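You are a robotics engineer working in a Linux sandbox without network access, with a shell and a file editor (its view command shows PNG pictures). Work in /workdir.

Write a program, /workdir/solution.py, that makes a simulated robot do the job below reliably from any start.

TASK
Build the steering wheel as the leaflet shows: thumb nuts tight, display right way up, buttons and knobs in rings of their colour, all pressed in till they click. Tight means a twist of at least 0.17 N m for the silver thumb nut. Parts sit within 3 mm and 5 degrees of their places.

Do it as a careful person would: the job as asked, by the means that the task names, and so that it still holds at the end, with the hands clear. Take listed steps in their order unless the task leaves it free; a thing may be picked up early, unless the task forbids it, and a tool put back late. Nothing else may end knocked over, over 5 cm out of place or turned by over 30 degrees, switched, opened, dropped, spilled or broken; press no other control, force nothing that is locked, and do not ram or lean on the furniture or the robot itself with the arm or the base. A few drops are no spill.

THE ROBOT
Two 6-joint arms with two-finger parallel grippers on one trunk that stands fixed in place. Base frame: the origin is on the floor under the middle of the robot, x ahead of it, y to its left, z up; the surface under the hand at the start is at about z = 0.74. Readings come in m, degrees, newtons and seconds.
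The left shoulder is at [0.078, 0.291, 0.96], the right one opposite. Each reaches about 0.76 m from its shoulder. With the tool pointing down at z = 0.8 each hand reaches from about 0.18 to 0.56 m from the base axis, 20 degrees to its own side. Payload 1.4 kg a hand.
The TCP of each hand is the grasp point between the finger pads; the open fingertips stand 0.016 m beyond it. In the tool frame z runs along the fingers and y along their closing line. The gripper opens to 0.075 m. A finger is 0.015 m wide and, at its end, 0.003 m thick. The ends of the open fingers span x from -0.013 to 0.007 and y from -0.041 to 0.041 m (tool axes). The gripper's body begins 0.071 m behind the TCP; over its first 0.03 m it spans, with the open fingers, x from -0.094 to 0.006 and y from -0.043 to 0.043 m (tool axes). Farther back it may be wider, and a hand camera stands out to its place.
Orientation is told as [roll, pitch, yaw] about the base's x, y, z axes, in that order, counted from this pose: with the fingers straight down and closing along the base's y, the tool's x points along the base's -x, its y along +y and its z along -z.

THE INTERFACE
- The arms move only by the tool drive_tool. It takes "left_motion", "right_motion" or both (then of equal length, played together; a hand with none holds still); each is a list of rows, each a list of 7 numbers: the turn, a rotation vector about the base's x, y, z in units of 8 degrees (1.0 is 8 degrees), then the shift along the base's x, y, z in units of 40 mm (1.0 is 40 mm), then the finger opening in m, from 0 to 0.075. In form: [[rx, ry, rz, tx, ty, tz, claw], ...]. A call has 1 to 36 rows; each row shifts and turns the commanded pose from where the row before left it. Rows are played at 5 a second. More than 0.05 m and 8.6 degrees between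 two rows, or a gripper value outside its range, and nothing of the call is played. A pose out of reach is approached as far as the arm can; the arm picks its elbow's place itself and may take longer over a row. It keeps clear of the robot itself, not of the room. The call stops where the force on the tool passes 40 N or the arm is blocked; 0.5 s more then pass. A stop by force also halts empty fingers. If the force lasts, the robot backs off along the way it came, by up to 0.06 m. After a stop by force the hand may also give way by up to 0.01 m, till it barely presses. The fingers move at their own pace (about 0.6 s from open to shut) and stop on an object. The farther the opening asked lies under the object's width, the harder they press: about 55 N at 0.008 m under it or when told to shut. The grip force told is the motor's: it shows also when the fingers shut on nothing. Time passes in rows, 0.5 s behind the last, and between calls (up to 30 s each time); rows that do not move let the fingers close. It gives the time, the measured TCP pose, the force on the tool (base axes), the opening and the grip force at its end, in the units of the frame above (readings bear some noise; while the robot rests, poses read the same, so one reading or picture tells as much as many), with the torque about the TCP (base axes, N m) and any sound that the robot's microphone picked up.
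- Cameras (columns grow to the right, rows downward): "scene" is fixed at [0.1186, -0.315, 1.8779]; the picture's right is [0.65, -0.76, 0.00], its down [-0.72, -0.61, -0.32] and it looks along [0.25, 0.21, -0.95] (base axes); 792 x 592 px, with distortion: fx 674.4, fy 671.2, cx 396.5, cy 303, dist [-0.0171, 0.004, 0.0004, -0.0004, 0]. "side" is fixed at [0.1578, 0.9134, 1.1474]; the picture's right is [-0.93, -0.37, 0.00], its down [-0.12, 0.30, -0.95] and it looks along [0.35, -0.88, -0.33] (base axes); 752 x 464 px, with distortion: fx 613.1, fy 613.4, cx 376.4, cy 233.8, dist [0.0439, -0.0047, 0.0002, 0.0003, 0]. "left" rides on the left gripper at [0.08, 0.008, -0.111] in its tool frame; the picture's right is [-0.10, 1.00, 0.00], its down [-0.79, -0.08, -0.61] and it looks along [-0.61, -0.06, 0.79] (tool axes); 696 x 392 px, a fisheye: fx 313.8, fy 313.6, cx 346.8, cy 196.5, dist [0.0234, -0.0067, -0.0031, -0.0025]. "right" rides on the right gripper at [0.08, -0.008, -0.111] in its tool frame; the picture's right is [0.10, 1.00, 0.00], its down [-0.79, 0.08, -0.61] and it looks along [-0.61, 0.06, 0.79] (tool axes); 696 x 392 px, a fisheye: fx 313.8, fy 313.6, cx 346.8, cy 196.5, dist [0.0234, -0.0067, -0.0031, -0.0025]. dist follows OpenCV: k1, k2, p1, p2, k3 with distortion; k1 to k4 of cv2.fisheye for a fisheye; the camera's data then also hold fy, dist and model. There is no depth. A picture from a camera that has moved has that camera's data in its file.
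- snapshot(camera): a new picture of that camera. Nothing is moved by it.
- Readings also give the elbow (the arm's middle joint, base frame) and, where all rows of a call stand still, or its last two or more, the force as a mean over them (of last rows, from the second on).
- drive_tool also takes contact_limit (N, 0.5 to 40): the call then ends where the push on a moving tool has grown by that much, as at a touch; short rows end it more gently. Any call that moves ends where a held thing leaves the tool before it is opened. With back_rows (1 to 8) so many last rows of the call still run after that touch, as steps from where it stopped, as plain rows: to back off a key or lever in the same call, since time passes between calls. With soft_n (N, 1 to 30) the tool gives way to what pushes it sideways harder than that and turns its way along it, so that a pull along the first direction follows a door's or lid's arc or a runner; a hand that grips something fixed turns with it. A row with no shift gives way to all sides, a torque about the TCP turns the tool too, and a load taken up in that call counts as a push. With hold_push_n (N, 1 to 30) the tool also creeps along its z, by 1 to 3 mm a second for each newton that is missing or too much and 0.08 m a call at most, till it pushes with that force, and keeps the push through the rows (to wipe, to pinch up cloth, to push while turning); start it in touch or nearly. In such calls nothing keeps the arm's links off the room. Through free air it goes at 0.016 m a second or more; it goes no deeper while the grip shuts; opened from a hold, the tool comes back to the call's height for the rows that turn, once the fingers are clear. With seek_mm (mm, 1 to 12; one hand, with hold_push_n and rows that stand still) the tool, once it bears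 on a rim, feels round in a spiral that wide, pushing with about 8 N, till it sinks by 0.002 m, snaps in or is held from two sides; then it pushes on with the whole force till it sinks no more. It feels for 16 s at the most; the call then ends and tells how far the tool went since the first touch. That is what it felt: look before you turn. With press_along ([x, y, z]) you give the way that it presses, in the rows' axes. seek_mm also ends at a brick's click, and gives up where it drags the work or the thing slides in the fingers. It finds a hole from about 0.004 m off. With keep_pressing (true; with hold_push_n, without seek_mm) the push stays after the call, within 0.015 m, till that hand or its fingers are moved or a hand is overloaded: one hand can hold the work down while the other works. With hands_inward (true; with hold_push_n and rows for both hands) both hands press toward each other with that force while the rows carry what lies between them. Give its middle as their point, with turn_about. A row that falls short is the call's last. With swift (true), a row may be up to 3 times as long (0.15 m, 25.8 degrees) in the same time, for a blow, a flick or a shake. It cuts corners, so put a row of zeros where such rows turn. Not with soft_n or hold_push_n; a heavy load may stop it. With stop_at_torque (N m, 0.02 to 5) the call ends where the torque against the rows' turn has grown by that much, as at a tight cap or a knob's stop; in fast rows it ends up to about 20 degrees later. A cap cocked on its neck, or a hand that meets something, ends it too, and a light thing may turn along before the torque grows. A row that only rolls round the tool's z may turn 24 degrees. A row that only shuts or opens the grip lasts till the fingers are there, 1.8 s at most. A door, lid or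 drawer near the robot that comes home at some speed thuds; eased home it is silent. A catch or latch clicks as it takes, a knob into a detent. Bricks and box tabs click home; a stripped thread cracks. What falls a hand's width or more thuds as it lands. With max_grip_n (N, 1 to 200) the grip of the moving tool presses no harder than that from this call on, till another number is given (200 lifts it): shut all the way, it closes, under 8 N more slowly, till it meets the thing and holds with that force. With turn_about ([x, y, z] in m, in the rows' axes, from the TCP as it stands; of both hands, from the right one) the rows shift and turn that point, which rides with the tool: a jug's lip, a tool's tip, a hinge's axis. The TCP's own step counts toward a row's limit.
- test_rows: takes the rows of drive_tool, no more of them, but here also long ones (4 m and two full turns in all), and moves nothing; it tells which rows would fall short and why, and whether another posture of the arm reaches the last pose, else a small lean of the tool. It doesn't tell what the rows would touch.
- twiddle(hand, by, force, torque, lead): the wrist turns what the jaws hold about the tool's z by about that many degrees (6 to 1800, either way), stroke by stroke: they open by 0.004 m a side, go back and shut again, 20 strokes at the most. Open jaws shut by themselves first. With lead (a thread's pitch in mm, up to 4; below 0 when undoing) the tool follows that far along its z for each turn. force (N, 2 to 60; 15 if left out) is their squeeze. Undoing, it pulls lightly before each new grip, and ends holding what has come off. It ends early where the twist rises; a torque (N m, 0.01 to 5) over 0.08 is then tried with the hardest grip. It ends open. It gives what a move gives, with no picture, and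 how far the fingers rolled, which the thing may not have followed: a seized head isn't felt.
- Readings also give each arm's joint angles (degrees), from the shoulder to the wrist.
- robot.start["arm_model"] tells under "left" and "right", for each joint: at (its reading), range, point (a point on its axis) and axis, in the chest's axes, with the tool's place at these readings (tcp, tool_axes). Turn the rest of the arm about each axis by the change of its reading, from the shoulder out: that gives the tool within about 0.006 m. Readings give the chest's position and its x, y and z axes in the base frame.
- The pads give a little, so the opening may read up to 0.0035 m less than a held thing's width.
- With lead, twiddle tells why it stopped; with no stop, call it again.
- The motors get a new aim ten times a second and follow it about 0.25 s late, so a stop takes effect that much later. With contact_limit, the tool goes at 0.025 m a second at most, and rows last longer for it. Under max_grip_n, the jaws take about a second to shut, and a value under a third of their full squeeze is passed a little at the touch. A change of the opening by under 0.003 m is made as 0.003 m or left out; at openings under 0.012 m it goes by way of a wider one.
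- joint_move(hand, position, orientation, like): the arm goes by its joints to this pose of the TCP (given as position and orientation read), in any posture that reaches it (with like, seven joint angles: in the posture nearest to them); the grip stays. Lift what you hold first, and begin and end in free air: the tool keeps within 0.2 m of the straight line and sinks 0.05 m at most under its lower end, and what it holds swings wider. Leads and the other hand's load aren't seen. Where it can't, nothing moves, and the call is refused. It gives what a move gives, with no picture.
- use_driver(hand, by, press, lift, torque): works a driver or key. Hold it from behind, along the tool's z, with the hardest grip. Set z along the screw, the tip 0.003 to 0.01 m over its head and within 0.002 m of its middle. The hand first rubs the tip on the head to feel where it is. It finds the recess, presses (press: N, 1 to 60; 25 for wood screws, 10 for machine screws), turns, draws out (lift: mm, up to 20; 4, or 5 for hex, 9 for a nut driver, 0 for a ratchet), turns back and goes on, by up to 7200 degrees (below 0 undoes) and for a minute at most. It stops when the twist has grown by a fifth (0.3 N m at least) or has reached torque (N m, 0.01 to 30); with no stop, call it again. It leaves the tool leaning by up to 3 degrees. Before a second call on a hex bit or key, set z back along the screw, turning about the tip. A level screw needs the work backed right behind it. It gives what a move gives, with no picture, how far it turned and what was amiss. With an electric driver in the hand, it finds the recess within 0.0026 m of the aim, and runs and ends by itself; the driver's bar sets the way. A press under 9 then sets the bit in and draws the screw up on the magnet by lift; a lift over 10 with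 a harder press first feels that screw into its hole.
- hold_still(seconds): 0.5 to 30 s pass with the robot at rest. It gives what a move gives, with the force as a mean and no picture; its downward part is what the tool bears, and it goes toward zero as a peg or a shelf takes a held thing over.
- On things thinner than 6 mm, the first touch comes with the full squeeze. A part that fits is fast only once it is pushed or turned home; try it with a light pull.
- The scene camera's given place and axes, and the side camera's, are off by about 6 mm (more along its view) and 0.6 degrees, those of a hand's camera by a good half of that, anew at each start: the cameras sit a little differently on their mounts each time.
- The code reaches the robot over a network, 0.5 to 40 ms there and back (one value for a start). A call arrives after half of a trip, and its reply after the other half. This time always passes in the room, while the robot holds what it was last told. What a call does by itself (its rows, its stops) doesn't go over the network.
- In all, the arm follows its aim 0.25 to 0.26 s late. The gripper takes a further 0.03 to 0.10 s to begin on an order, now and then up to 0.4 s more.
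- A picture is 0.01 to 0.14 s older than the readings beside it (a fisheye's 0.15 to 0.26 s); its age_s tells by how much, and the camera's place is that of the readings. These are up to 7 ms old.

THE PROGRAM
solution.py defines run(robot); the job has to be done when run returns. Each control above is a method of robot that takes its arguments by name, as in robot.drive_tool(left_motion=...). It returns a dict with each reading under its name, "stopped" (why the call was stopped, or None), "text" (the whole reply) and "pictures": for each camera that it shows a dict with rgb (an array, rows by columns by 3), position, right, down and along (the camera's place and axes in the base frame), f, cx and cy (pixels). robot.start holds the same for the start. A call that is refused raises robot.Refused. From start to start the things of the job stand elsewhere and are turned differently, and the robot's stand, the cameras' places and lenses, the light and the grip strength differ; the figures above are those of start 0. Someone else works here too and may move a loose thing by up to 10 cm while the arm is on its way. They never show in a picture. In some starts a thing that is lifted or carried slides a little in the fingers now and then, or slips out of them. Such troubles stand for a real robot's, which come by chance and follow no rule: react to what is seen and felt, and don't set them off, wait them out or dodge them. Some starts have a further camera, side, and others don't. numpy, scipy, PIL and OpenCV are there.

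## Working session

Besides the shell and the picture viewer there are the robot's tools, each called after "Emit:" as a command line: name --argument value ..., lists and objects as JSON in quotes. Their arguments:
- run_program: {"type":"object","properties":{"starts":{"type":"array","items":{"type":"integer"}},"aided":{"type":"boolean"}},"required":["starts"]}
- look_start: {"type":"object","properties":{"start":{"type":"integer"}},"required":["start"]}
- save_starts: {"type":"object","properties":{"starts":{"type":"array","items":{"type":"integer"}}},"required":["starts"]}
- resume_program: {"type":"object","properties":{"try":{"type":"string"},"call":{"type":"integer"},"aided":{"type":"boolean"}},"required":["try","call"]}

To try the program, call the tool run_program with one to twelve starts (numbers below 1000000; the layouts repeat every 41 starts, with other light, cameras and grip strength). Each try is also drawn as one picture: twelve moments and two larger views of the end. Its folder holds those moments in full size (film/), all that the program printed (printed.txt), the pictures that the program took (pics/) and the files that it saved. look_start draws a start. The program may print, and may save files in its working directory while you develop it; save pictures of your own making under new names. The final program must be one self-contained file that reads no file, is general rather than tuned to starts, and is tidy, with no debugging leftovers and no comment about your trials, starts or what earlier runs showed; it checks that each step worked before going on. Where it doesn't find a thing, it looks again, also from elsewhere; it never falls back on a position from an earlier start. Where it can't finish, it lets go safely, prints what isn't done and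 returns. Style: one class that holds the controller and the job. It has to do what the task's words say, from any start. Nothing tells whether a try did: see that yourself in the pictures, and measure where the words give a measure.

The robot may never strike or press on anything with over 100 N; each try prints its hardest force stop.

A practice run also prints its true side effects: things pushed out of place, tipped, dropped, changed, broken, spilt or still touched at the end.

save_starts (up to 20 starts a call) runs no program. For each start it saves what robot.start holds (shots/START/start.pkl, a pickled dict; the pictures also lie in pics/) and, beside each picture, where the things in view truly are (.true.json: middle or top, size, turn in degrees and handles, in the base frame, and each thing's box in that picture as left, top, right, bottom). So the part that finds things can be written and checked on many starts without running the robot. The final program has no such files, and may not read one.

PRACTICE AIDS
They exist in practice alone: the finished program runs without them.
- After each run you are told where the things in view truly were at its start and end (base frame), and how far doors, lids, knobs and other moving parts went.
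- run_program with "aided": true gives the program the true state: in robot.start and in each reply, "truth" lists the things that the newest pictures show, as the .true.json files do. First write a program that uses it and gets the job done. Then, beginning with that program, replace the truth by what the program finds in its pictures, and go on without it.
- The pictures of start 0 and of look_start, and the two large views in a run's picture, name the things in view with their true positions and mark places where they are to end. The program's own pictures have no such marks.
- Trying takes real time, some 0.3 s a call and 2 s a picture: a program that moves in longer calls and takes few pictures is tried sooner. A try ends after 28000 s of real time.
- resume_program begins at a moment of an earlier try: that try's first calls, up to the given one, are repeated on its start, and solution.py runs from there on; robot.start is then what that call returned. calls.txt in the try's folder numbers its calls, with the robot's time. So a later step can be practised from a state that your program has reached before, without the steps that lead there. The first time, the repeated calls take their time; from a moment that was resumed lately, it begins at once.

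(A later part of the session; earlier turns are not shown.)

```bash
cd /workdir && cat src/p6_find.py src/p7_core.py
```

```text
# ---------------------------------------------------------------- finding things by their colours
# A tint is the logarithm of brightness, of red over green and of green over blue, less those of the bench.

TINT_AXES = np.array([[1 / 3, 1, 0], [1 / 3, -1, 1], [1 / 3, 0, -1]], np.float32)
TINTS = {"bench": ((-0.1, 0, 0), (0.35, 0.04, 0.06)), "wood": ((-0.2, 0.17, 0.22), (0.3, 0.07, 0.1)),
         "white": ((0.12, -0.075, -0.17), (0.3, 0.05, 0.07)), "grey": ((-0.6, -0.14, -0.28), (0.3, 0.08, 0.12)),
         "black": ((-1.1, -0.07, -0.19), (0.3, 0.08, 0.12)), "screen": ((0, -0.2, -0.06), (0.35, 0.06, 0.09)),
         "red": ((-0.75, 0.95, -0.08), (0.35, 0.25, 0.15)), "yellow": ((-0.5, 0.14, 0.88), (0.35, 0.1, 0.25)),
         "green": ((-0.68, -0.69, 0.33), (0.35, 0.25, 0.2)),
         "orange": ((-0.53, 0.51, 0.44), (0.35, 0.14, 0.18)), "blue": ((-0.57, -0.45, -0.73), (0.35, 0.16, 0.2)),
         "purple": ((-0.59, 0.38, -0.95), (0.35, 0.18, 0.28))}
IN_SOCKET, SOCKET_ODDS = -1, 1.25
GRID_STEP = 3 * MM
GRID = np.stack(np.meshgrid(np.arange(-0.05, 0.95, GRID_STEP), np.arange(-0.9, 0.7, GRID_STEP), [TABLE]), -1)[:, :, 0]


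def seen_at(view, image, points):
    """What an image of the view holds at these points of the room."""
    return sample(image, to_pixels(view["picture"], carry(inverse(view["camera"]), points)))


def tints_of(view):
    tints = np.log(view["image"] + 0.03) @ TINT_AXES
    points = GRID[40:-60:4, 70:-60:4]
    samples = seen_at(view, tints, points).reshape(-1, 3)
    areas = seen_at(view, view["open"], points).ravel() / np.linalg.norm(points.reshape(-1, 3) - view["camera"][:3, 3], axis=1) ** 3
    bench = np.array([-0.55, 0.13, 0.3])
    for width in (2.0, 1.5, 1.0, 0.7, 0.5, 0.5):
        weights = areas * np.exp(-0.5 * (((samples - bench) / (width * np.array([0.3, 0.04, 0.06]))) ** 2).sum(1)) + 1e-30
        bench = weights @ samples / weights.sum()
    return tints - bench.astype(np.float32)


def colours_of(view):
    """For each colour, an image of how surely each pixel shows it."""
    if "colours" not in view:
        tints = tints_of(view)
        likeness = {name: np.exp(-0.5 * (((tints - mean) / width) ** 2).sum(2)) for name, (mean, width) in TINTS.items()}
        total = sum(likeness.values()) + 0.01
        maps = {name: (view["open"] * image / total).astype(np.float32) for name, image in likeness.items()}
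        maps["dark"] = np.clip(-2.5 * tints[..., 0] - 0.6, 0, 1) * (maps["grey"] + maps["black"] + maps["bench"] + maps["white"])
        maps["paper"] = maps["white"] + maps["grey"] / 2
        maps["rubber"] = maps["grey"] + maps["black"]
        golden = np.clip((cv2.GaussianBlur(tints[..., 1], (0, 0), 1.0) - 0.09) / 0.06, 0, 1) / 2
        maps["gold"], maps["yellow"] = maps["yellow"] * (0.5 + golden), maps["yellow"] * (1 - golden)
        view["colours"] = maps
    return view["colours"]


def paint_score(view, item, poses, floors, grounds):
    """How well a view shows a thing's colours at these poses, on floors of these heights and colours."""
    def project(points):
        points = carry(poses, points)
        return to_pixels(view["picture"], carry(inverse(view["camera"]), points)), points[..., 2] > floors[:, None]

    colours, matching, seen, whole = colours_of(view), 0.0, 1e-6, 1e-6
    for points, colour, weight in item["paint"]:
        pixels, showing = project(points)
        weights = showing * weight / len(points)
        matching += (sample(colours[colour], pixels) * weights).sum(1)
        seen, whole = seen + (sample(view["open"], pixels) * weights).sum(1), whole + weights.sum(1)
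    pixels, _ = project(item["halo"])
    around, ground = sample(view["open"], pixels).sum(1) + 1e-6, sample(colours["bench"], pixels).sum(1)
    for colour in set(grounds) - {"bench"}:
        ground += sample(colours[colour], pixels).sum(1) * (grounds == colour)
    spill = sample(colours[item["paint"][0][1]], pixels).sum(1) / around
    in_sight = np.minimum(np.minimum(seen / whole, around / pixels.shape[1]) / 0.55, 1.0)
    return (matching / seen - spill) * np.minimum(0.5 + ground / around, 1.0) * in_sight ** 0.7


def blobs(view, item, size, near, screens):
    """The places a little over the bench behind which a patch of the thing's colour and size shows."""
    points, cells = GRID + 0.012 * UP, size / GRID_STEP
    flat = seen_at(view, colours_of(view)[item["paint"][0][1]], points)
    strength = cv2.GaussianBlur(flat, (0, 0), 0.35 * cells) - cv2.GaussianBlur(flat, (0, 0), 0.9 * cells)
    peaks = (strength >= cv2.dilate(strength, np.ones((int(cells) | 1,) * 2))) & (strength > 0.04)
    if near is not None:
        peaks &= np.linalg.norm(points[..., :2] - near[0][:2], axis=2) < near[1] + size
    places = points[peaks][np.argsort(-strength[peaks])]
    for planes in screens:
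        places = places[~hidden(view["camera"][:3, 3], places, planes, 0.0)]
    return places[:12]


def top_under(point, tops):
    """The height and the colour of what lies under a point."""
    found = [(T[2, 3] + height * MM, colour) for T, (outline, height, colour) in tops
             if cv2.pointPolygonTest(outline.astype(np.float32), tuple(carry(inverse(T), point)[:2] / MM), False) >= 0]
    return max(found, default=(TABLE, "bench"))


def first_guesses(view, item, places, tops):
    """A thing in all its rests and turns on the lines of sight to these places: pose, floor, its colour, and rest."""
    eye, guesses = view["camera"][:3, 3], []
    for place, (rest, resting) in itertools.product(places, enumerate(item["rests"])):
        centre = carry(resting, middle_of(item))
        yaws = (0,) if is_round(item) and abs(resting[2, 2]) > 0.99 else ANY_TURN
        for floor in {TABLE, *(T[2, 3] + top[1] * MM for T, top in tops)}:
            point = eye + (place - eye) * (floor + centre[2] - eye[2]) / (place[2] - eye[2])
            height, ground = top_under(point, tops)
            if height == floor:
                guesses += [(shift(*point[:2], floor) @ spin("z", yaw) @ shift(*-centre[:2]) @ resting,
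                             floor, item.get("ground", ground), rest) for yaw in yaws]
    return guesses


def sightings(view, item, tops=(), sockets=(), near=None, screens=()):
    """The likeliest poses of a thing in a view, best first: it rests on the bench or on a top, or stands in a socket."""
    middle, size = middle_of(item), np.linalg.norm(item["halo"] - item["halo"].mean(0), axis=1).mean()
    guesses = first_guesses(view, item, blobs(view, item, size, near, screens), tops)
    guesses += [(T, T[2, 3], top_under(T[:3, 3], tops)[1], IN_SOCKET) for T in sockets]
    if not guesses:
        return []
    poses, floors, grounds, rests = (np.array(column) for column in zip(*guesses))
    axes = np.concatenate([np.zeros((1, 3)), np.eye(3), -np.eye(3)])
    rounds = [(np.array(list(itertools.product(np.linspace(-0.7, 0.7, 5 if size > 0.06 else 0), np.linspace(-0.7, 0.7, 5), [0]))
                        + [(0, 0, 0)]), 0.1)]
    rounds += [(axes * stride, min(0.04 / stride, 0.7)) for stride in np.geomspace(0.25, 0.02, 16)]
    for (moves, alike), keep in zip(rounds, np.geomspace(240, 30, len(rounds)).astype(int)):
        tried = np.repeat(poses[:, None], len(moves), axis=1)
        pivots, free = poses[:, :3, :3] @ middle, (rests != IN_SOCKET) | (moves.max() < 0.06)
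        across = unit(poses[:, :3, 1] * (1, 1, 0))
        for index, (x, y, yaw) in enumerate(moves):
            twist = turn(UP * yaw)
            tried[free, index, :3, :3] = twist @ poses[free, :3, :3]
            tried[free, index, :3, 3] += (pivots - pivots @ twist.T + size * (x * np.cross(across, UP) + y * across))[free]
        scores = paint_score(view, item, tried.reshape(-1, 4, 4), floors.repeat(len(moves)), grounds.repeat(len(moves)))
        scores = scores.reshape(len(poses), -1) * np.array(item["odds"] + [SOCKET_ODDS])[rests, None]
        order = np.argsort(-scores.max(1))[:2 * keep]
        poses, scores = tried[order, scores.argmax(1)[order]], scores.max(1)[order]
        floors, grounds, rests = floors[order], grounds[order], rests[order]
        centres = poses[:, :3, :3] @ middle + poses[:, :3, 3]
        same = (np.linalg.norm(centres[:, None] - centres, axis=2) < size / 3) & (rests[:, None] == rests)
        same &= np.einsum("aij,bij->ab", poses[:, :3, :3], poses[:, :3, :3]) > 1 + 2 * math.cos(alike)
        order = np.flatnonzero(~np.tril(same, -1).any(1))[:keep]
        poses, scores, floors, grounds, rests = poses[order], scores[order], floors[order], grounds[order], rests[order]
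    return [{"pose": T, "paint": score, "rest": rest} for T, score, rest in zip(poses, scores, rests) if score > 0.25]


# ---------------------------------------------------------------- the controller and the job

PLAY, PLAY_MEMORY, BACKLASH = math.radians(0.35), math.radians(60), math.radians(0.12)
DETOUR = 0.7


def spread_of(*deviations):
    """A pose's covariance from three deviations in mm and three in degrees."""
    return np.diag(np.r_[np.array(deviations[:3]) * MM, np.radians(deviations[3:])] ** 2)


FIT_NOISE = spread_of(0.25, 0.25, 0.25, 0.12, 0.12, 0.12)
SLIDE = spread_of(4, 0.7, 4, 2, 9, 3)


def lever(point, origin):
    """Turns a step about origin into the same step about point."""
    matrix = np.eye(6)
    matrix[:3, 3:] = np.cross(np.eye(3), point - origin).T
    return matrix


def upright(T):
    U, _, V = np.linalg.svd(T[:3, :3])
    return pose(T[:3, 3], U @ V)


def eased(length):
    """The shares of a way of this length after each row; no row goes farther than 1, and the first and last go less."""
    count = 1
    while True:
        speeds = np.minimum(np.minimum(np.arange(1, count + 1) / 2.0, np.arange(count, 0, -1) / 4.0), 1.0)
        if speeds.sum() >= length:
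            return np.cumsum(speeds) / speeds.sum()
        count += 1


def row_length(step):
    return max(np.linalg.norm(step[:3]) / 0.04, math.degrees(np.linalg.norm(step[3:])) / 8, 1e-6)


class Trouble(Exception):
    """A step did not come off."""


class WheelBuilder:
    """Keeps one Kalman filter over the arms' errors, the cameras' mounts and the things' poses, and does the job."""

    def __init__(self, robot):
        self.robot, self.reading = robot, robot.start
        self.fixtures, self.parts = make_fixtures(), make_parts()
        self.things = {item["name"]: item for item in self.fixtures + self.parts}
        self.known, self.seated, self.done, self.blocks = set(), [], [], []
        self.parked, self.calibrated, self.brought, self.clicked = set(), set(), set(), set()
        self.bare = np.zeros(GRID.shape[:2], bool)
        self.failed_holds, self.false_places = ({name: [] for name in self.things} for _ in range(2))
        self.held, self.clicks, self.random = None, 0, np.random.default_rng(0)
        self.opening = {hand: min(max(self.reading[hand + "_grip_width"], 0.0), WIDE_OPEN) for hand in HANDS}
        self.value, self.carrier, self.slot, self.spread = {}, {}, {}, np.zeros((0, 0))
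        self.told_mount, self.angles, self.aim = {}, {}, {}
        for hand in HANDS:
            told = told_tool(self.reading, hand)
            self.angles[hand], self.aim[hand] = arm_angles(hand, told), told
            self.told_mount[hand] = inverse(told) @ upright(told_camera(self.reading["pictures"][hand]))
            self.believe(hand + " offset", np.zeros(6), np.eye(6) * math.radians(2.0) ** 2)
            self.believe(hand + " play", np.zeros(6), np.eye(6) * PLAY ** 2)
            self.believe(hand + " camera", self.told_mount[hand], spread_of(3.5, 2.5, 4, 0.3, 0.3, 0.3), hand)
            self.believe(hand + " fingers", np.eye(4), spread_of(0.1, 0.1, 0.1, 0.05, 0.05, 0.05), hand)

    # ------------------------------------------------------------ what is believed

    def believe(self, name, value, spread, carrier=None, anchor=None):
        """Starts afresh on six unknowns: joint errors, or a pose in the room or in the carrier's tool frame.
        A pose with an anchor is known against that one."""
        if name not in self.slot:
            self.slot[name] = slice(len(self.spread), len(self.spread) + 6)
            self.spread = np.pad(self.spread, (0, 6))
        rows = self.sensitivity(anchor, value[:3, 3]) if anchor else np.zeros((6, len(self.spread)))
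        slot, shared = self.slot[name], rows @ self.spread
        self.spread[slot, :], self.spread[:, slot] = shared, shared.T
        self.spread[slot, slot] = shared @ rows.T + spread
        self.value[name], self.carrier[name] = value, carrier

    def loosen(self, name, spread):
        self.spread[self.slot[name], self.slot[name]] += spread

    def joint_error(self, hand):
        return self.value[hand + " offset"] + self.value[hand + " play"]

    def tool(self, hand):
        return arm_pose(hand, self.angles[hand] + self.joint_error(hand))[0]

    def base(self):
        """The thing that the seats are measured from."""
        return "wheel plate" if "wheel plate" in self.seated else "jig"

    def seat_of(self, part):
        return self.value[self.base()] @ inverse(self.things[self.base()].get("seat", np.eye(4))) @ part["seat"]

    def where(self, name):
        if name in self.seated:
            return self.seat_of(self.things[name])
        carrier = self.carrier[name]
        return self.value[name] if carrier is None else self.tool(carrier) @ self.value[name]

    def resting(self, part):
        """Where a part is; a round one that lies is taken to have its x downward."""
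        T = self.where(part["name"])
        return T @ spin("z", heading(-T[2, :2]) * lies(part, T))

    def centre(self, item):
        return carry(self.where(item["name"]), middle_of(item))

    def sensitivity(self, name, point):
        """How all the unknowns move a point that rides on this pose."""
        rows, carrier = np.zeros((6, len(self.spread))), self.carrier[name]
        frame = np.eye(3)
        if carrier is not None:
            tool, axes = arm_pose(carrier, self.angles[carrier] + self.joint_error(carrier))
            joints = np.array([np.r_[np.cross(axis, point - origin), axis] for origin, axis in axes]).T
            rows[:, self.slot[carrier + " offset"]] = rows[:, self.slot[carrier + " play"]] = joints
            frame = tool[:3, :3]
        rows[:, self.slot[name]] = lever(point, self.where(name)[:3, 3]) @ np.kron(np.eye(2), frame)
        return rows

    def take_reading(self, reply):
        self.reading = reply
        self.clicks += sum(str(reply.get("heard")).count(sound) for sound in ("snap", "click"))
        for hand in HANDS:
            self.follow(hand, told_tool(reply, hand))

    def follow(self, hand, told):
        """The arm is now read at this pose; the farther it went, the less is known of the play in its joints."""
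        angles = arm_angles(hand, told)
        moved = np.maximum(abs(angles - self.angles[hand]) - math.radians(0.1), 0.0)
        kept, slot = math.exp(-np.linalg.norm(moved) / PLAY_MEMORY), self.slot[hand + " play"]
        self.value[hand + " play"] = self.value[hand + " play"] * kept
        self.spread[slot, :] *= kept
        self.spread[:, slot] *= kept
        self.loosen(hand + " play", np.diag((1 - kept ** 2) * PLAY ** 2 + np.minimum(moved, BACKLASH) ** 2))
        self.angles[hand] = angles

    # ------------------------------------------------------------ measuring in pictures

    def snap(self, camera):
        picture = self.robot.snapshot(camera=camera)["pictures"][camera]
        if camera in HANDS:
            self.follow(camera, upright(told_camera(picture)) @ inverse(self.told_mount[camera]))
        elif camera + " camera" not in self.value:
            self.believe(camera + " camera", upright(told_camera(picture)), spread_of(7, 7, 10, 0.6, 0.6, 0.6))
        return {**make_view(picture, self.where(camera + " camera"), self.own_solids(camera)), "name": camera}

    def own_solids(self, camera):
        """The parts of the robot that may stand in a camera's way."""
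        solids = []
        for hand in HANDS:
            tool, axes = arm_pose(hand, self.angles[hand] + self.joint_error(hand))
            solids += moved_shape(tool, gripper_solids(self.reading[hand + "_grip_width"]))
            if hand != camera:
                solids += link_solids(axes) + moved_shape(tool, [prism(rectangle(-94, 103, -45, 45), -190, -90)])
        return solids

    def screens(self, view, but=None):
        """The planes of the solids that may hide a thing from a view's camera."""
        found = [] if but == view["name"] + " fingers" else [body["planes"] for body in self.own_solids(view["name"])]
        for name in sorted(self.known - {but}):
            found += screens_of(self.things[name]["shape"], self.where(name))
        return found

    def relation(self, view, name):
        """How the unknowns move a thing against a view's camera, and the covariance of that."""
        point = self.where(name)[:3, 3]
        rows = self.sensitivity(name, point) - self.sensitivity(view["name"] + " camera", point)
        return rows, rows @ self.spread @ rows.T + spread_of(0.05, 0.05, 0.05, 0.02, 0.02, 0.02)

    def measure(self, view, name, shape=None, tries=0):
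        """Fits a thing's edges to a view within what is known of it, beginning there and at so many random poses around."""
        T, view["camera"] = self.where(name), self.where(view["name"] + " camera")
        (rows, doubt), screens = self.relation(view, name), self.screens(view, name)
        distance = np.linalg.norm(T[:3, 3] - view["camera"][:3, 3])
        reach = int(np.clip(2.5 * math.sqrt(np.trace(doubt[:3, :3])) * view["picture"]["f"] / distance, 5, 26))
        starts = [nudge(T, step) for step in [np.zeros(6), *self.random.multivariate_normal(np.zeros(6), doubt, tries)]]
        fits = [fit_shape(view, shape or self.things[name]["shape"], T, doubt, screens, reach, start) for start in starts]
        most = max(fit["count"] for fit in fits)
        for fit in fits:
            step, whole = step_between(T, fit["pose"]), min(fit["count"] / (0.85 * most), 1.0) if fit["count"] >= 20 else 0.0
            fit.update(rows=rows, doubt=doubt, step=step, merit=fit["share"] * whole - 0.004 * step @ np.linalg.solve(doubt, step))
        return max(fits, key=lambda fit: fit["merit"])

    def accept(self, fit):
        """Lets a fit correct all that is believed."""
        rows, doubt, information = fit["rows"], fit["doubt"], fit["information"]
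        tempered = np.linalg.solve(np.eye(6) + information @ FIT_NOISE, information)
        surprise = np.linalg.solve(np.eye(6) + information @ FIT_NOISE, (inverse(doubt) + information) @ fit["step"])
        damping, gain = inverse(np.eye(6) + tempered @ doubt), self.spread @ rows.T
        change = gain @ damping @ surprise
        self.spread = self.spread - gain @ damping @ tempered @ gain.T
        self.spread = (self.spread + self.spread.T) / 2
        for name, slot in self.slot.items():
            value = self.value[name]
            self.value[name] = value + change[slot] if value.ndim == 1 else nudge(value, change[slot])

    def observe(self, view, name, slack=np.zeros((6, 6)), least=0.45, shape=None):
        """Measures a thing and, if enough of its edges are found, believes the result. It may have moved by the slack."""
        fit = self.measure(view, name, shape)
        if fit["merit"] < 0.85 and fit["count"]:
            self.loosen(name, slack)
            wider = self.measure(view, name, shape, 12)
            if wider["merit"] > max(fit["merit"] + 0.08, least):
                fit = wider
            else:
                self.loosen(name, -slack)
        if fit["merit"] > least:
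            self.accept(fit)
        return fit["merit"] > least

    # ------------------------------------------------------------ finding things

    def tops(self):
        names = [name for name in self.things if name in self.known and (name in self.seated or "seat" not in self.things[name])]
        return [(self.where(name), self.things[name]["top"]) for name in names if "top" in self.things[name]]

    def sockets(self, item):
        """Where a part may stand in holes: on a board, or at its seat once it has been brought there."""
        return [self.where(board["name"]) @ T for board in self.fixtures if board["name"] in self.known
                for kind, T in board.get("sockets", ()) if kind == item.get("kind")] + (
            [self.seat_of(item) @ shift(z=item["proud"] / 2)] if item["name"] in self.brought else [])

    def is_hidden(self, view, item, T, screens):
        point = carry(T, middle_of(item))[None]
        return any(hidden(view["camera"][:3, 3], point, planes, 0.0)[0] or (planes @ np.r_[point[0], 1]).max() < 1.5 * MM for planes in screens)

    def candidates(self, view, item, near=None):
        """The poses that a thing may have in a view, each with a score for its colours and its edges."""
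        view["camera"] = self.where(view["name"] + " camera")
        screens, found = self.screens(view, item["name"]), []
        blind = screens_of(self.things["leaflet"]["shape"], self.where("leaflet")) if "leaflet" in self.known else ()
        for option in sightings(view, item, self.tops() if "seat" in item else (), self.sockets(item), near, blind):
            rivals = sum(other["rest"] == option["rest"] for other in found)
            if (len(found) < 10 or rivals < 3) and not self.is_hidden(view, item, option["pose"], screens):
                reach = 10 if near else 6
                fit = fit_shape(view, item["shape"], option["pose"], spread_of(3, 3, 0.1, 0.1, 0.1, 4), screens, reach)
                found.append({**option, **fit, "item": item, "score": option["paint"] * (0.5 + 0.5 * min(fit["share"], 1.0))})
        return found

    def spot(self, view, items):
        """Looks for these things in a view and believes those that show clearly, the large ones first."""
        before = {item["name"]: self.where(item["name"])[:3, 3] for item in items if item["name"] in self.value}

        def rank(option):
            stayed = np.linalg.norm(option["pose"][:3, 3] - before.get(option["item"]["name"], 0.0)) < 0.025
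            return -option["score"] * (1.3 if stayed else 1.0)

        for _, group in itertools.groupby(items, lambda item: (item.get("kind") is None, item.get("kind") == "plate")):
            for best in sorted((option for item in group for option in self.candidates(view, item)), key=rank):
                item, T = best["item"], best["pose"]
                if (best["score"] > 0.4 and item["name"] not in self.known and not self.is_hidden(view, item, T, self.screens(view))
                        and all(np.linalg.norm(T[:3, 3] - false) > 0.025 for false in self.false_places[item["name"]])):
                    self.note(view, best)

    def note(self, view, sighting):
        name, tilt = sighting["item"]["name"], 9 if lies(sighting["item"], sighting["pose"]) else 0.2
        self.believe(name, sighting["pose"], spread_of(25, 25, 0.4, tilt, tilt, 9))
        self.known.add(name)
        rows, doubt = self.relation(view, name)
        firm = sighting["information"] + inverse(spread_of(3, 3, 3, 30, 30, 30))
        self.accept({"rows": rows, "doubt": doubt, "information": firm, "step": np.zeros(6)})

    def look_at(self, hand, target, yaw=0.0, pitch=10.0, distance=0.2):
        """A view of a point from the hand's camera, taken as nearly from this way and distance as the arm can."""
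        yaws, pitches, distances = combinations(range(-120, 121, 15), range(-20, 61, 10), distance * np.array([1, 1.2, 1.5, 2]))
        leans = tool_pose((0, 0, 0), heading(target - shoulder_of(hand)) + yaws, pitches)
        cameras = leans @ self.value[hand + " camera"]
        poses = pose(target - unit(cameras[:, :3, 2] - 0.25 * cameras[:, :3, 1]) * distances[:, None] - cameras[:, :3, 3]) @ leans
        ease = self.ease(hand, shift(z=-0.02) @ poses, WIDE_OPEN, self.obstacles())
        cost = ((yaws - yaw) / 40) ** 2 + ((pitches - pitch) / 35) ** 2 + ((distances - distance) / 0.08) ** 2 + 100 * np.maximum(0.5 - ease, 0)
        self.opening[hand] = WIDE_OPEN
        if ease[cost.argmin()] > 0:
            self.travel(hand, poses[cost.argmin()])
        return self.snap(hand)

    def take_turn(self, hand):
        """Makes room for this hand and, the first time, learns its errors from several views of the work."""
        self.park(other(hand))
        if hand not in self.calibrated and "jig" in self.known:
            for yaw, pitch, distance in ((0, 0, 0.3), (45, 20, 0.24), (80, -10, 0.28), (0, 35, 0.22), (-45, 20, 0.24), (-80, -10, 0.26)):
                view = self.look_at(hand, carry(self.where("jig"), (0, -0.025, 0.03)), yaw, pitch, distance)
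                self.observe(view, hand + " fingers", least=0.3, shape=finger_edges(self.reading[hand + "_grip_width"]))
                if self.observe(view, self.base()):
                    self.calibrated.add(hand)

    def distrust(self, hand):
        """Has this hand learn its errors anew."""
        self.calibrated.discard(hand)
        self.loosen(hand + " offset", np.eye(6) * math.radians(0.7) ** 2)

    def views_of_the_bench(self):
        """Views that show the whole bench between them: from above with the arms aside, then from the hands."""
        for hand in HANDS:
            self.park(hand)
        yield self.snap("scene")
        for hand in HANDS:
            self.take_turn(hand)
            for angle, reach in ((30, 0.4), (0, 0.55), (-30, 0.5), (-45, 0.33), (-5, 0.3)):
                target = shoulder_of(hand) * (1, 1, 0) + carry(spin("z", angle * side_of(hand)), (reach, 0, TABLE))
                yield self.look_at(hand, target, 0, 0, 0.33)
                if angle == 0:
                    yield self.snap("scene")

    def search(self, items):
        """Looks all over the bench until these things are found."""
        self.known -= {item["name"] for item in items}
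        for view in self.views_of_the_bench():
            self.spot(view, [item for item in items if item["name"] not in self.known])
            if view["name"] == "scene":
                bench = (seen_at(view, colours_of(view)["bench"], GRID) > 0.5).astype(np.uint8)
                self.bare |= cv2.morphologyEx(bench, cv2.MORPH_CLOSE, np.ones((25, 25))) > 0
            if all(item["name"] in self.known for item in items):
                return
        for item in items:
            self.false_places[item["name"]].clear()

    def inspect(self, hand, part):
        """Looks closely at a part until two views agree on it, and at what is around it."""
        name, target = part["name"], self.centre(part)
        distance = 0.19 + np.linalg.norm(corners_of(part["shape"]), axis=1).max()
        polls = [[{"pose": self.where(name), "score": 0.15}]]
        self.known.discard(name)

        def votes(option):
            return [max((other["score"] for other in poll if alike(part, other["pose"], option["pose"])), default=0.0) for poll in polls]

        for yaw in (40, -40, 0, 80):
            view = self.look_at(hand, target, yaw, 10, distance)
            for item in self.fixtures[1:3] + [self.things[self.base()]]:
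                if item["name"] in self.known and np.linalg.norm(self.centre(item) - target) < 0.2:
                    self.observe(view, item["name"], least=0.6)
            polls.append(self.candidates(view, part, (target, 0.13)))
            best = max(polls[-1], key=lambda option: sum(votes(option)) + option["score"] / 10, default={"score": 0.0})
            if best["score"] > 0.4:
                if not (name in self.known and alike(part, best["pose"], self.where(name)) and self.observe(view, name)):
                    self.note(view, best)
                target = self.centre(part)
                if sum(vote > 0.4 for vote in votes(best)) > 1:
                    break
        if name not in self.known:
            self.false_places[name].append(target)
            raise Trouble(f"the {name} is not where it was")
        for item in self.parts:
            if item["name"] in self.known - {name, *self.seated} and np.linalg.norm(self.centre(item) - target) < 0.07:
                self.observe(view, item["name"], least=0.6)
```

```bash
cd /workdir && cat src/p8_job.py
```

```text
    # ------------------------------------------------------------ moving

    def told_for(self, hand, T):
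        """What the arm reads when its tool truly is at T."""
        return arm_pose(hand, arm_angles(hand, T) - self.joint_error(hand))[0]

    def drive(self, hand, path, trust=0.0, **options):
        """Plays a row for each of these read poses. Trust says how far the reading at the end tells where the arm rests."""
        steps = np.array([step_between(A, B) for A, B in zip([self.aim[hand], *path], path)])
        rows = np.column_stack([np.degrees(steps[:, 3:]) / 8, steps[:, :3] / 0.04, np.full(len(path), self.opening[hand])])
        self.parked.discard(hand)
        for first in range(0, len(rows), 36):
            self.take_reading(self.robot.drive_tool(**{hand + "_motion": rows[first:first + 36].tolist()}, **options))
            if self.reading["stopped"] or any("out of reach" in key for key in self.reading):
                trust = 1.0
                break
        self.aim[hand] = nudge(path[-1], trust * step_between(path[-1], told_tool(self.reading, hand)))
        if self.held and self.held["hand"] == hand and self.reading[hand + "_grip_width"] < 0.55 * self.held["width"]:
            name = self.held["part"]["name"]
            self.let_go(self.where(name))
            self.known.discard(name)
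            raise Trouble(f"the {name} slipped out of the fingers")
        return self.reading

    def glide(self, hand, T, pace=0.12, trust=0.7, **options):
        """Goes straight to a true pose; pace is the share of a full row that each row may take."""
        step = step_between(self.aim[hand], self.told_for(hand, T))
        path = [nudge(self.aim[hand], share * step) for share in eased(row_length(step) / pace)]
        return self.drive(hand, path + path[-1:], trust, **options)

    def sink(self, hand, T, pace=0.12, force=15):
        """Glides down to a true pose, but no farther than to a touch."""
        return self.glide(hand, T, pace, contact_limit=force)

    def obstacles(self, but=()):
        boxes = list(self.blocks)
        for name in sorted(self.known - set(but)):
            if self.carrier[name] is None:
                boxes += boxes_of(self.things[name]["shape"], self.where(name))
        return boxes

    def spikes(self):
        return carry(self.where("jig"), self.things["jig"]["spikes"]) if "jig" in self.known else np.zeros((1, 3))

    def gap_to_robot(self, hand, poses, points):
        """How far these points on the tool stay off the robot, truly and as its readings have it."""
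        told = arm_pose(hand, arm_angles(hand, poses) - self.joint_error(hand))[0]
        return np.minimum(clearance(poses, points, ROBOT_BOXES, 0.03), clearance(told, points, ROBOT_BOXES, 0.03))

    def travel(self, hand, T):
        """Goes to a true pose by way of the joints, rising and swinging out as far as it takes to clear everything."""
        points = np.concatenate(gripper_points(self.opening[hand]))
        if self.held and self.held["hand"] == hand:
            part = self.held["part"]
            points = np.concatenate([points, carry(self.value[part["name"]], corners_of(part["shape"])[::3])])
        boxes, ends, error = self.obstacles(), np.array([self.tool(hand), T]), self.joint_error(hand)
        best, floor = None, ends[:, 2, 3].min()
        for height, bulge in itertools.product(np.arange(floor, max(floor + 0.01, 1.02), 0.02), (0.0, 0.06)):
            raised = arm_angles(hand, shift(z=np.maximum(height - ends[:, 2, 3], 0.0)) @ ends)
            halfway = arm_pose(hand, raised.mean(0))[0]
            halfway[:2, 3] += bulge * unit(halfway[:3, 3] - shoulder_of(hand))[:2]
            corners = np.array([arm_angles(hand, ends[0]), raised[0], arm_angles(hand, halfway), raised[1], arm_angles(hand, T)]) - error
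            corners[1:] = np.clip(corners[1:], LOWEST_ANGLES + 0.02, HIGHEST_ANGLES - 0.02)
            legs = [np.linspace(a, b, int(np.degrees(abs(b - a)).max() / 3) + 2)[1:] for a, b in zip(corners, corners[1:])]
            crossing = arm_pose(hand, np.concatenate([corners[1:2], *legs[1:3]]) + error)[0]
            gap = min(clearance(crossing, points, boxes).min(), lowest(crossing, points).min() - TABLE,
                      gap_to_spikes(crossing, self.opening[hand], self.spikes()).min(),
                      self.gap_to_robot(hand, crossing, points).min() * 3)
            if best is None or gap > best[0] + 1 * MM:
                best = gap, legs
            if gap > 0.025:
                break
        way = [self.aim[hand], *arm_pose(hand, np.concatenate(best[1]))[0]]
        steps = [step_between(A, B) for A, B in zip(way, way[1:])]
        ends = np.cumsum([row_length(step) for step in steps])
        places = np.interp(eased(ends[-1] / 0.9) * ends[-1], np.r_[0, ends], np.arange(len(way)))
        path = [nudge(way[index], (place - index) * steps[index])
                for place, index in zip(places, np.minimum(places.astype(int), len(steps) - 1))]
        if self.drive(hand, path + path[-1:], 0.4)["stopped"]:
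            raise Trouble("the arm was stopped on its way")

    def grasp(self, hand, opening):
        self.opening[hand] = min(opening, WIDE_OPEN)
        return self.drive(hand, [self.aim[hand]])[hand + "_grip_width"]

    def park(self, hand):
        if hand not in self.parked:
            self.travel(hand, tool_pose((0.17, 0.56 * side_of(hand), 0.97), 70 * side_of(hand), 8))
            self.parked.add(hand)

    def rise(self, hand, height, pace=0.4):
        self.glide(hand, shift(z=height) @ self.tool(hand), pace)

    def push(self, hand, force, rows=6, **options):
        """Presses straight down with this force."""
        return self.drive(hand, [self.aim[hand]] * rows, 1.0, hold_push_n=force, press_along=[0, 0, -1], **options)

    # ------------------------------------------------------------ planning

    def ease(self, hand, poses, openings, boxes):
        """How easily the hand takes each of these poses: 1 with room to spare, below 0 not at all."""
        error = self.joint_error(hand)
        room = np.minimum(*(joint_room(arm_angles(hand, shift(z=rise) @ poses) - error) for rise in (0.0, 0.035)))
        result = np.minimum(room / 16, 1.0)
        sizes = np.round(np.broadcast_to(openings, len(poses)) / 0.003)
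        for size in np.unique(sizes[result > 0]):
            chosen = (result > 0) & (sizes == size)
            tools, (fingers, body) = poses[chosen], gripper_points(size * 0.003)
            finger_gap = np.minimum(clearance(shift(z=3 * MM) @ tools, fingers, boxes, 0.005), lowest(tools, fingers) - TABLE + 3 * MM)
            body_gap = np.minimum.reduce([clearance(tools, body, boxes, 0.016), lowest(tools, body) - TABLE,
                                          gap_to_spikes(tools, size * 0.003, self.spikes()) - 3 * MM, self.gap_to_robot(hand, tools, body)])
            result[chosen] = np.minimum.reduce([result[chosen], finger_gap / 0.004, body_gap / 0.015])
        return result

    def costs(self, hand, places, ways, boxes, spare=SPARE, least=0.1):
        """What it costs to hold a part at each place in each of these ways, with the fingers open by spare more."""
        poses = (places[:, None] @ ways["poses"]).reshape(-1, 4, 4)
        ease = self.ease(hand, poses, opening_for(poses, np.tile(ways["widths"], len(places)), spare), boxes)
        cost = 1.5 * (1 - ease) ** 2 + 0.06 * abs(arm_angles(hand, poses)[:, 5]) + np.where(ease > least, 0.0, np.inf)
        return cost.reshape(len(places), len(ways["poses"]))

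    def taking_costs(self, hand, part, places, ways, boxes):
        """The same for a part's own holds, which are made for a part that stands level or for a round one that lies."""
        suits = np.where(ways["lying"], lies(part, places)[:, None], places[:, 2:3, 2] > 0.97)
        return np.where(suits, self.costs(hand, places, ways, boxes) + ways["fault"], np.inf)

    def seats(self, part):
        return self.seat_of(part) @ spin("z", part["turns"])

    def seating_costs(self, hand, part, ways, boxes):
        """What it costs to seat a part in each of its turns and each of these ways."""
        raised = {**ways, "poses": shift(z=overhang(ways)) @ ways["poses"]}
        engages = (ways["poses"][:, 2, 2] < -0.22) & (overhang(ways) < part["depth"] - 1.5 * MM)
        return np.where(engages, self.costs(hand, self.seats(part), raised, boxes, 0.008, 0.22), np.inf)

    def assembly(self, part):
        """Boxes around all that is built before a part's turn."""
        earlier = self.parts[:[item["name"] for item in self.parts].index(part["name"])]
        return [box for item in earlier if item["kind"] != part["kind"] or item["kind"] == "plate"
                for box in boxes_of(item["shape"], self.seat_of(item))]

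    def free_places(self, part):
        """Poses on bare bench, among the other things and in reach, in which a part may be laid down."""
        points, corners = GRID[::6, ::6].reshape(-1, 3), corners_of(part["shape"])
        size = np.linalg.norm(corners[:, :2], axis=1).max()
        boxes = self.obstacles([part["name"]]) + self.assembly(self.parts[-1]) + ROBOT_BOXES
        room = cv2.distanceTransform(self.bare.astype(np.uint8), cv2.DIST_L2, 5)[::6, ::6].ravel() * GRID_STEP
        room = np.minimum(room, clearance(pose(points), np.zeros((1, 3)), boxes, 0.2))
        reach = np.min([abs(np.linalg.norm((points - shoulder_of(hand))[:, :2], axis=1) - 0.33) for hand in HANDS], axis=0)
        merit = np.where((room > 0.022 + 0.3 * size) & (reach < 0.25), np.minimum(room - size, 0.045) - reach / 10, -np.inf)
        rests = [spin("z", yaw) @ rest for rest in (part["rests"][index] for index in part["lay"])
                 for yaw in ((0,) if is_round(part) and not lies(part, rest) else range(0, 360, 20))]
        places = []
        while len(places) < 24 * len(rests) and merit.max() > -np.inf:
            point = points[merit.argmax()]
            places += [pose(point) @ rest for rest in rests]
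            merit[np.linalg.norm(points - point, axis=1) < 0.055] = -np.inf
        places = np.array(places).reshape(-1, 4, 4)
        return places[clearance(places, np.concatenate([corners, corners / 2]), boxes) > 0.014]

    def stopovers(self, part, boxes):
        """Free places for a part, and what it costs to bring it from each to its seat, with one more stop at most."""
        places, ways, tables = self.free_places(part), part["holds"], []
        for hand in HANDS:
            seating, useful = self.seating_costs(hand, part, ways, boxes).min(0), ways["lying"].copy()
            for cost in (seating + ways["fault"], ways["fault"] + 0.3 * self.random.random(len(seating))):
                useful[np.argsort(cost)[:40]] = True
            tables.append((self.taking_costs(hand, part, places, some(ways, useful), boxes), seating[useful]))
        taking, seating = (np.concatenate(column, -1) for column in zip(*tables))
        onward = (taking + (taking + seating).min(1, keepdims=True)).min(0, initial=np.inf) + DETOUR
        return places, (taking + np.minimum(seating, onward)).min(1) + DETOUR

    def plan(self, part, aside, favourite=None):
        """The hand and the hold to take a part with, for its seat or for a place from which it is easier to; None if there is none."""
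        T, now = self.resting(part), self.obstacles([part["name"]])
        later, options = now + self.assembly(part) * aside, []

        def offer(hand, ways, costs, straight):
            costs = costs + 0.3 * (favourite == other(hand))
            for failed_hand, failed in self.failed_holds[part["name"]]:
                costs += 0.4 * (failed_hand == hand) * (np.linalg.norm((T @ ways["poses"] - failed) * (1, 1, 1, 30), axis=(1, 2)) < 0.7)
            if len(costs):
                options.append({**some(ways, costs.argmin()), "hand": hand, "cost": costs.min(), "straight": straight})

        def cheapest():
            return min(options, key=lambda option: option["cost"], default={"cost": np.inf})

        taking = {hand: self.taking_costs(hand, part, T[None], part["holds"], now)[0] for hand in HANDS}
        for hand in HANDS * (not aside):
            offer(hand, part["holds"], taking[hand] + self.seating_costs(hand, part, part["holds"], now).min(0), True)
        if cheapest()["cost"] > DETOUR + 0.4 and min(costs.min() for costs in taking.values()) < np.inf:
            places, remaining = self.stopovers(part, later)
            for hand in HANDS:
                best = np.argsort(taking[hand])[:min(60, np.isfinite(taking[hand]).sum())]
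                laying = self.costs(hand, places, some(part["holds"], best), later) + remaining[:, None]
                offer(hand, some(part["holds"], best), taking[hand][best] + laying.min(0, initial=np.inf), False)
        if cheapest()["cost"] > 2.2 and "core" in part:
            ways = rough_holds(part, T, top_under(T[:3, 3], self.tops())[0])
            for hand in HANDS:
                offer(hand, ways, self.costs(hand, T[None], ways, now)[0] + ways["fault"] + 2.0, False)
        return cheapest() if cheapest()["cost"] < np.inf else None

    def plan_load(self, aside):
        """Where to take the held part: a free place, or None for its seat."""
        hand, part = self.held["hand"], self.held["part"]
        way, boxes = self.load_way(), self.obstacles() + self.assembly(part) * aside
        straight = self.seating_costs(hand, part, way, boxes).min() if self.held["square"] and not aside else np.inf
        if straight < 1.0:
            return None
        places, remaining = self.stopovers(part, boxes)
        laying = self.costs(hand, places, way, boxes)[:, 0] + np.minimum(remaining, 9.0)
        if min(straight, laying.min(initial=np.inf)) == np.inf:
            raise Trouble(f"the {part['name']} is held askew")
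        return None if straight < laying.min(initial=np.inf) else places[laying.argmin()]

    def plan_drag(self, part):
        """The hand, its first pose and its way for dragging a part, and where that part will end as it trails behind."""
        T, boxes, corners = self.resting(part), self.obstacles([part["name"]]), corners_of(part["shape"])
        top, long = np.r_[self.centre(part)[:2], carry(T, corners)[:, 2].max()], "core" in part and not is_round(part)
        drags, options = [], []
        for angle, length, sign in itertools.product(range(0, 360, 15), (0.03, 0.05, 0.07), (1, -1)[:1 + long]):
            move = carry(spin("z", angle), (length, 0, 0))
            lead = sign * unit(T[:3, 0] * (1, 1, 0)) * 0.028 if long else unit(move) * 0.5 * max(corners[:, 0].max() - 0.012, 0.0)
            tail, path = top - lead, []
            for spot in np.linspace(top + lead, top + lead + move, 8):
                tail = spot - unit(spot - tail) * 2 * np.linalg.norm(lead)
                path.append(pose(spot) @ spin("z", long * (heading(spot - tail) - heading(lead))) @ pose(-top - lead) @ T)
            gaps = clearance(np.array(path), corners, boxes, 0.004)
            if gaps.min() >= gaps[0] and unit(lead) @ unit(move) > -0.4:
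                for hand in HANDS:
                    out = (path[-1][:3, 3] - shoulder_of(hand)) * (1, 1, 0)
                    effort = abs(np.linalg.norm(out) - 0.35) + 0.07 * long * abs(unit(out) @ path[-1][:3, 1])
                    drags.append((effort + 0.01 * self.random.random(), hand, top + lead, move, path[-1]))
        leans = touching(tool_pose((0, 0, 0), *combinations(range(0, 360, 15), range(-20, 51, 10), range(-70, 71, 10))))
        for effort, hand, spot, move, end in sorted(drags, key=lambda drag: drag[0])[:16]:
            costs = self.costs(hand, pose([spot, spot + move]), {"poses": leans, "widths": np.zeros(len(leans))}, boxes, 0.0)
            costs = costs.max(0) + leans[:, 2, 2]
            options.append((costs.min() + 30 * effort, hand, pose(spot) @ leans[costs.argmin()], move, end))
        best = min(options, key=lambda option: option[0], default=[np.inf])
        if best[0] == np.inf:
            raise Trouble(f"no hand reaches the {part['name']}")
        return best[1:]

    def load_way(self):
        return one_way(inverse(self.value[self.held["part"]["name"]]), self.held["width"])

    def is_hemmed_in(self, part):
        """Whether what is built before a part's turn would cover it or make it hard to take."""
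        gone = [item["name"] for item in self.parts if item["kind"] != part["kind"]] + [part["name"]]
        now, built, T = self.obstacles(gone), self.assembly(part), self.resting(part)
        rough = rough_holds(part, T, top_under(T[:3, 3], self.tops())[0]) if "core" in part else some(part["holds"], [])

        def easiest(boxes):
            return min(np.r_[self.taking_costs(hand, part, T[None], part["holds"], boxes)[0],
                             self.costs(hand, T[None], rough, boxes)[0] + rough["fault"] + DETOUR].min() for hand in HANDS)

        return clearance(T[None], corners_of(part["shape"]), built)[0] < 0.002 or easiest(now + built) >= max(easiest(now) + 0.3, 1.0)
```

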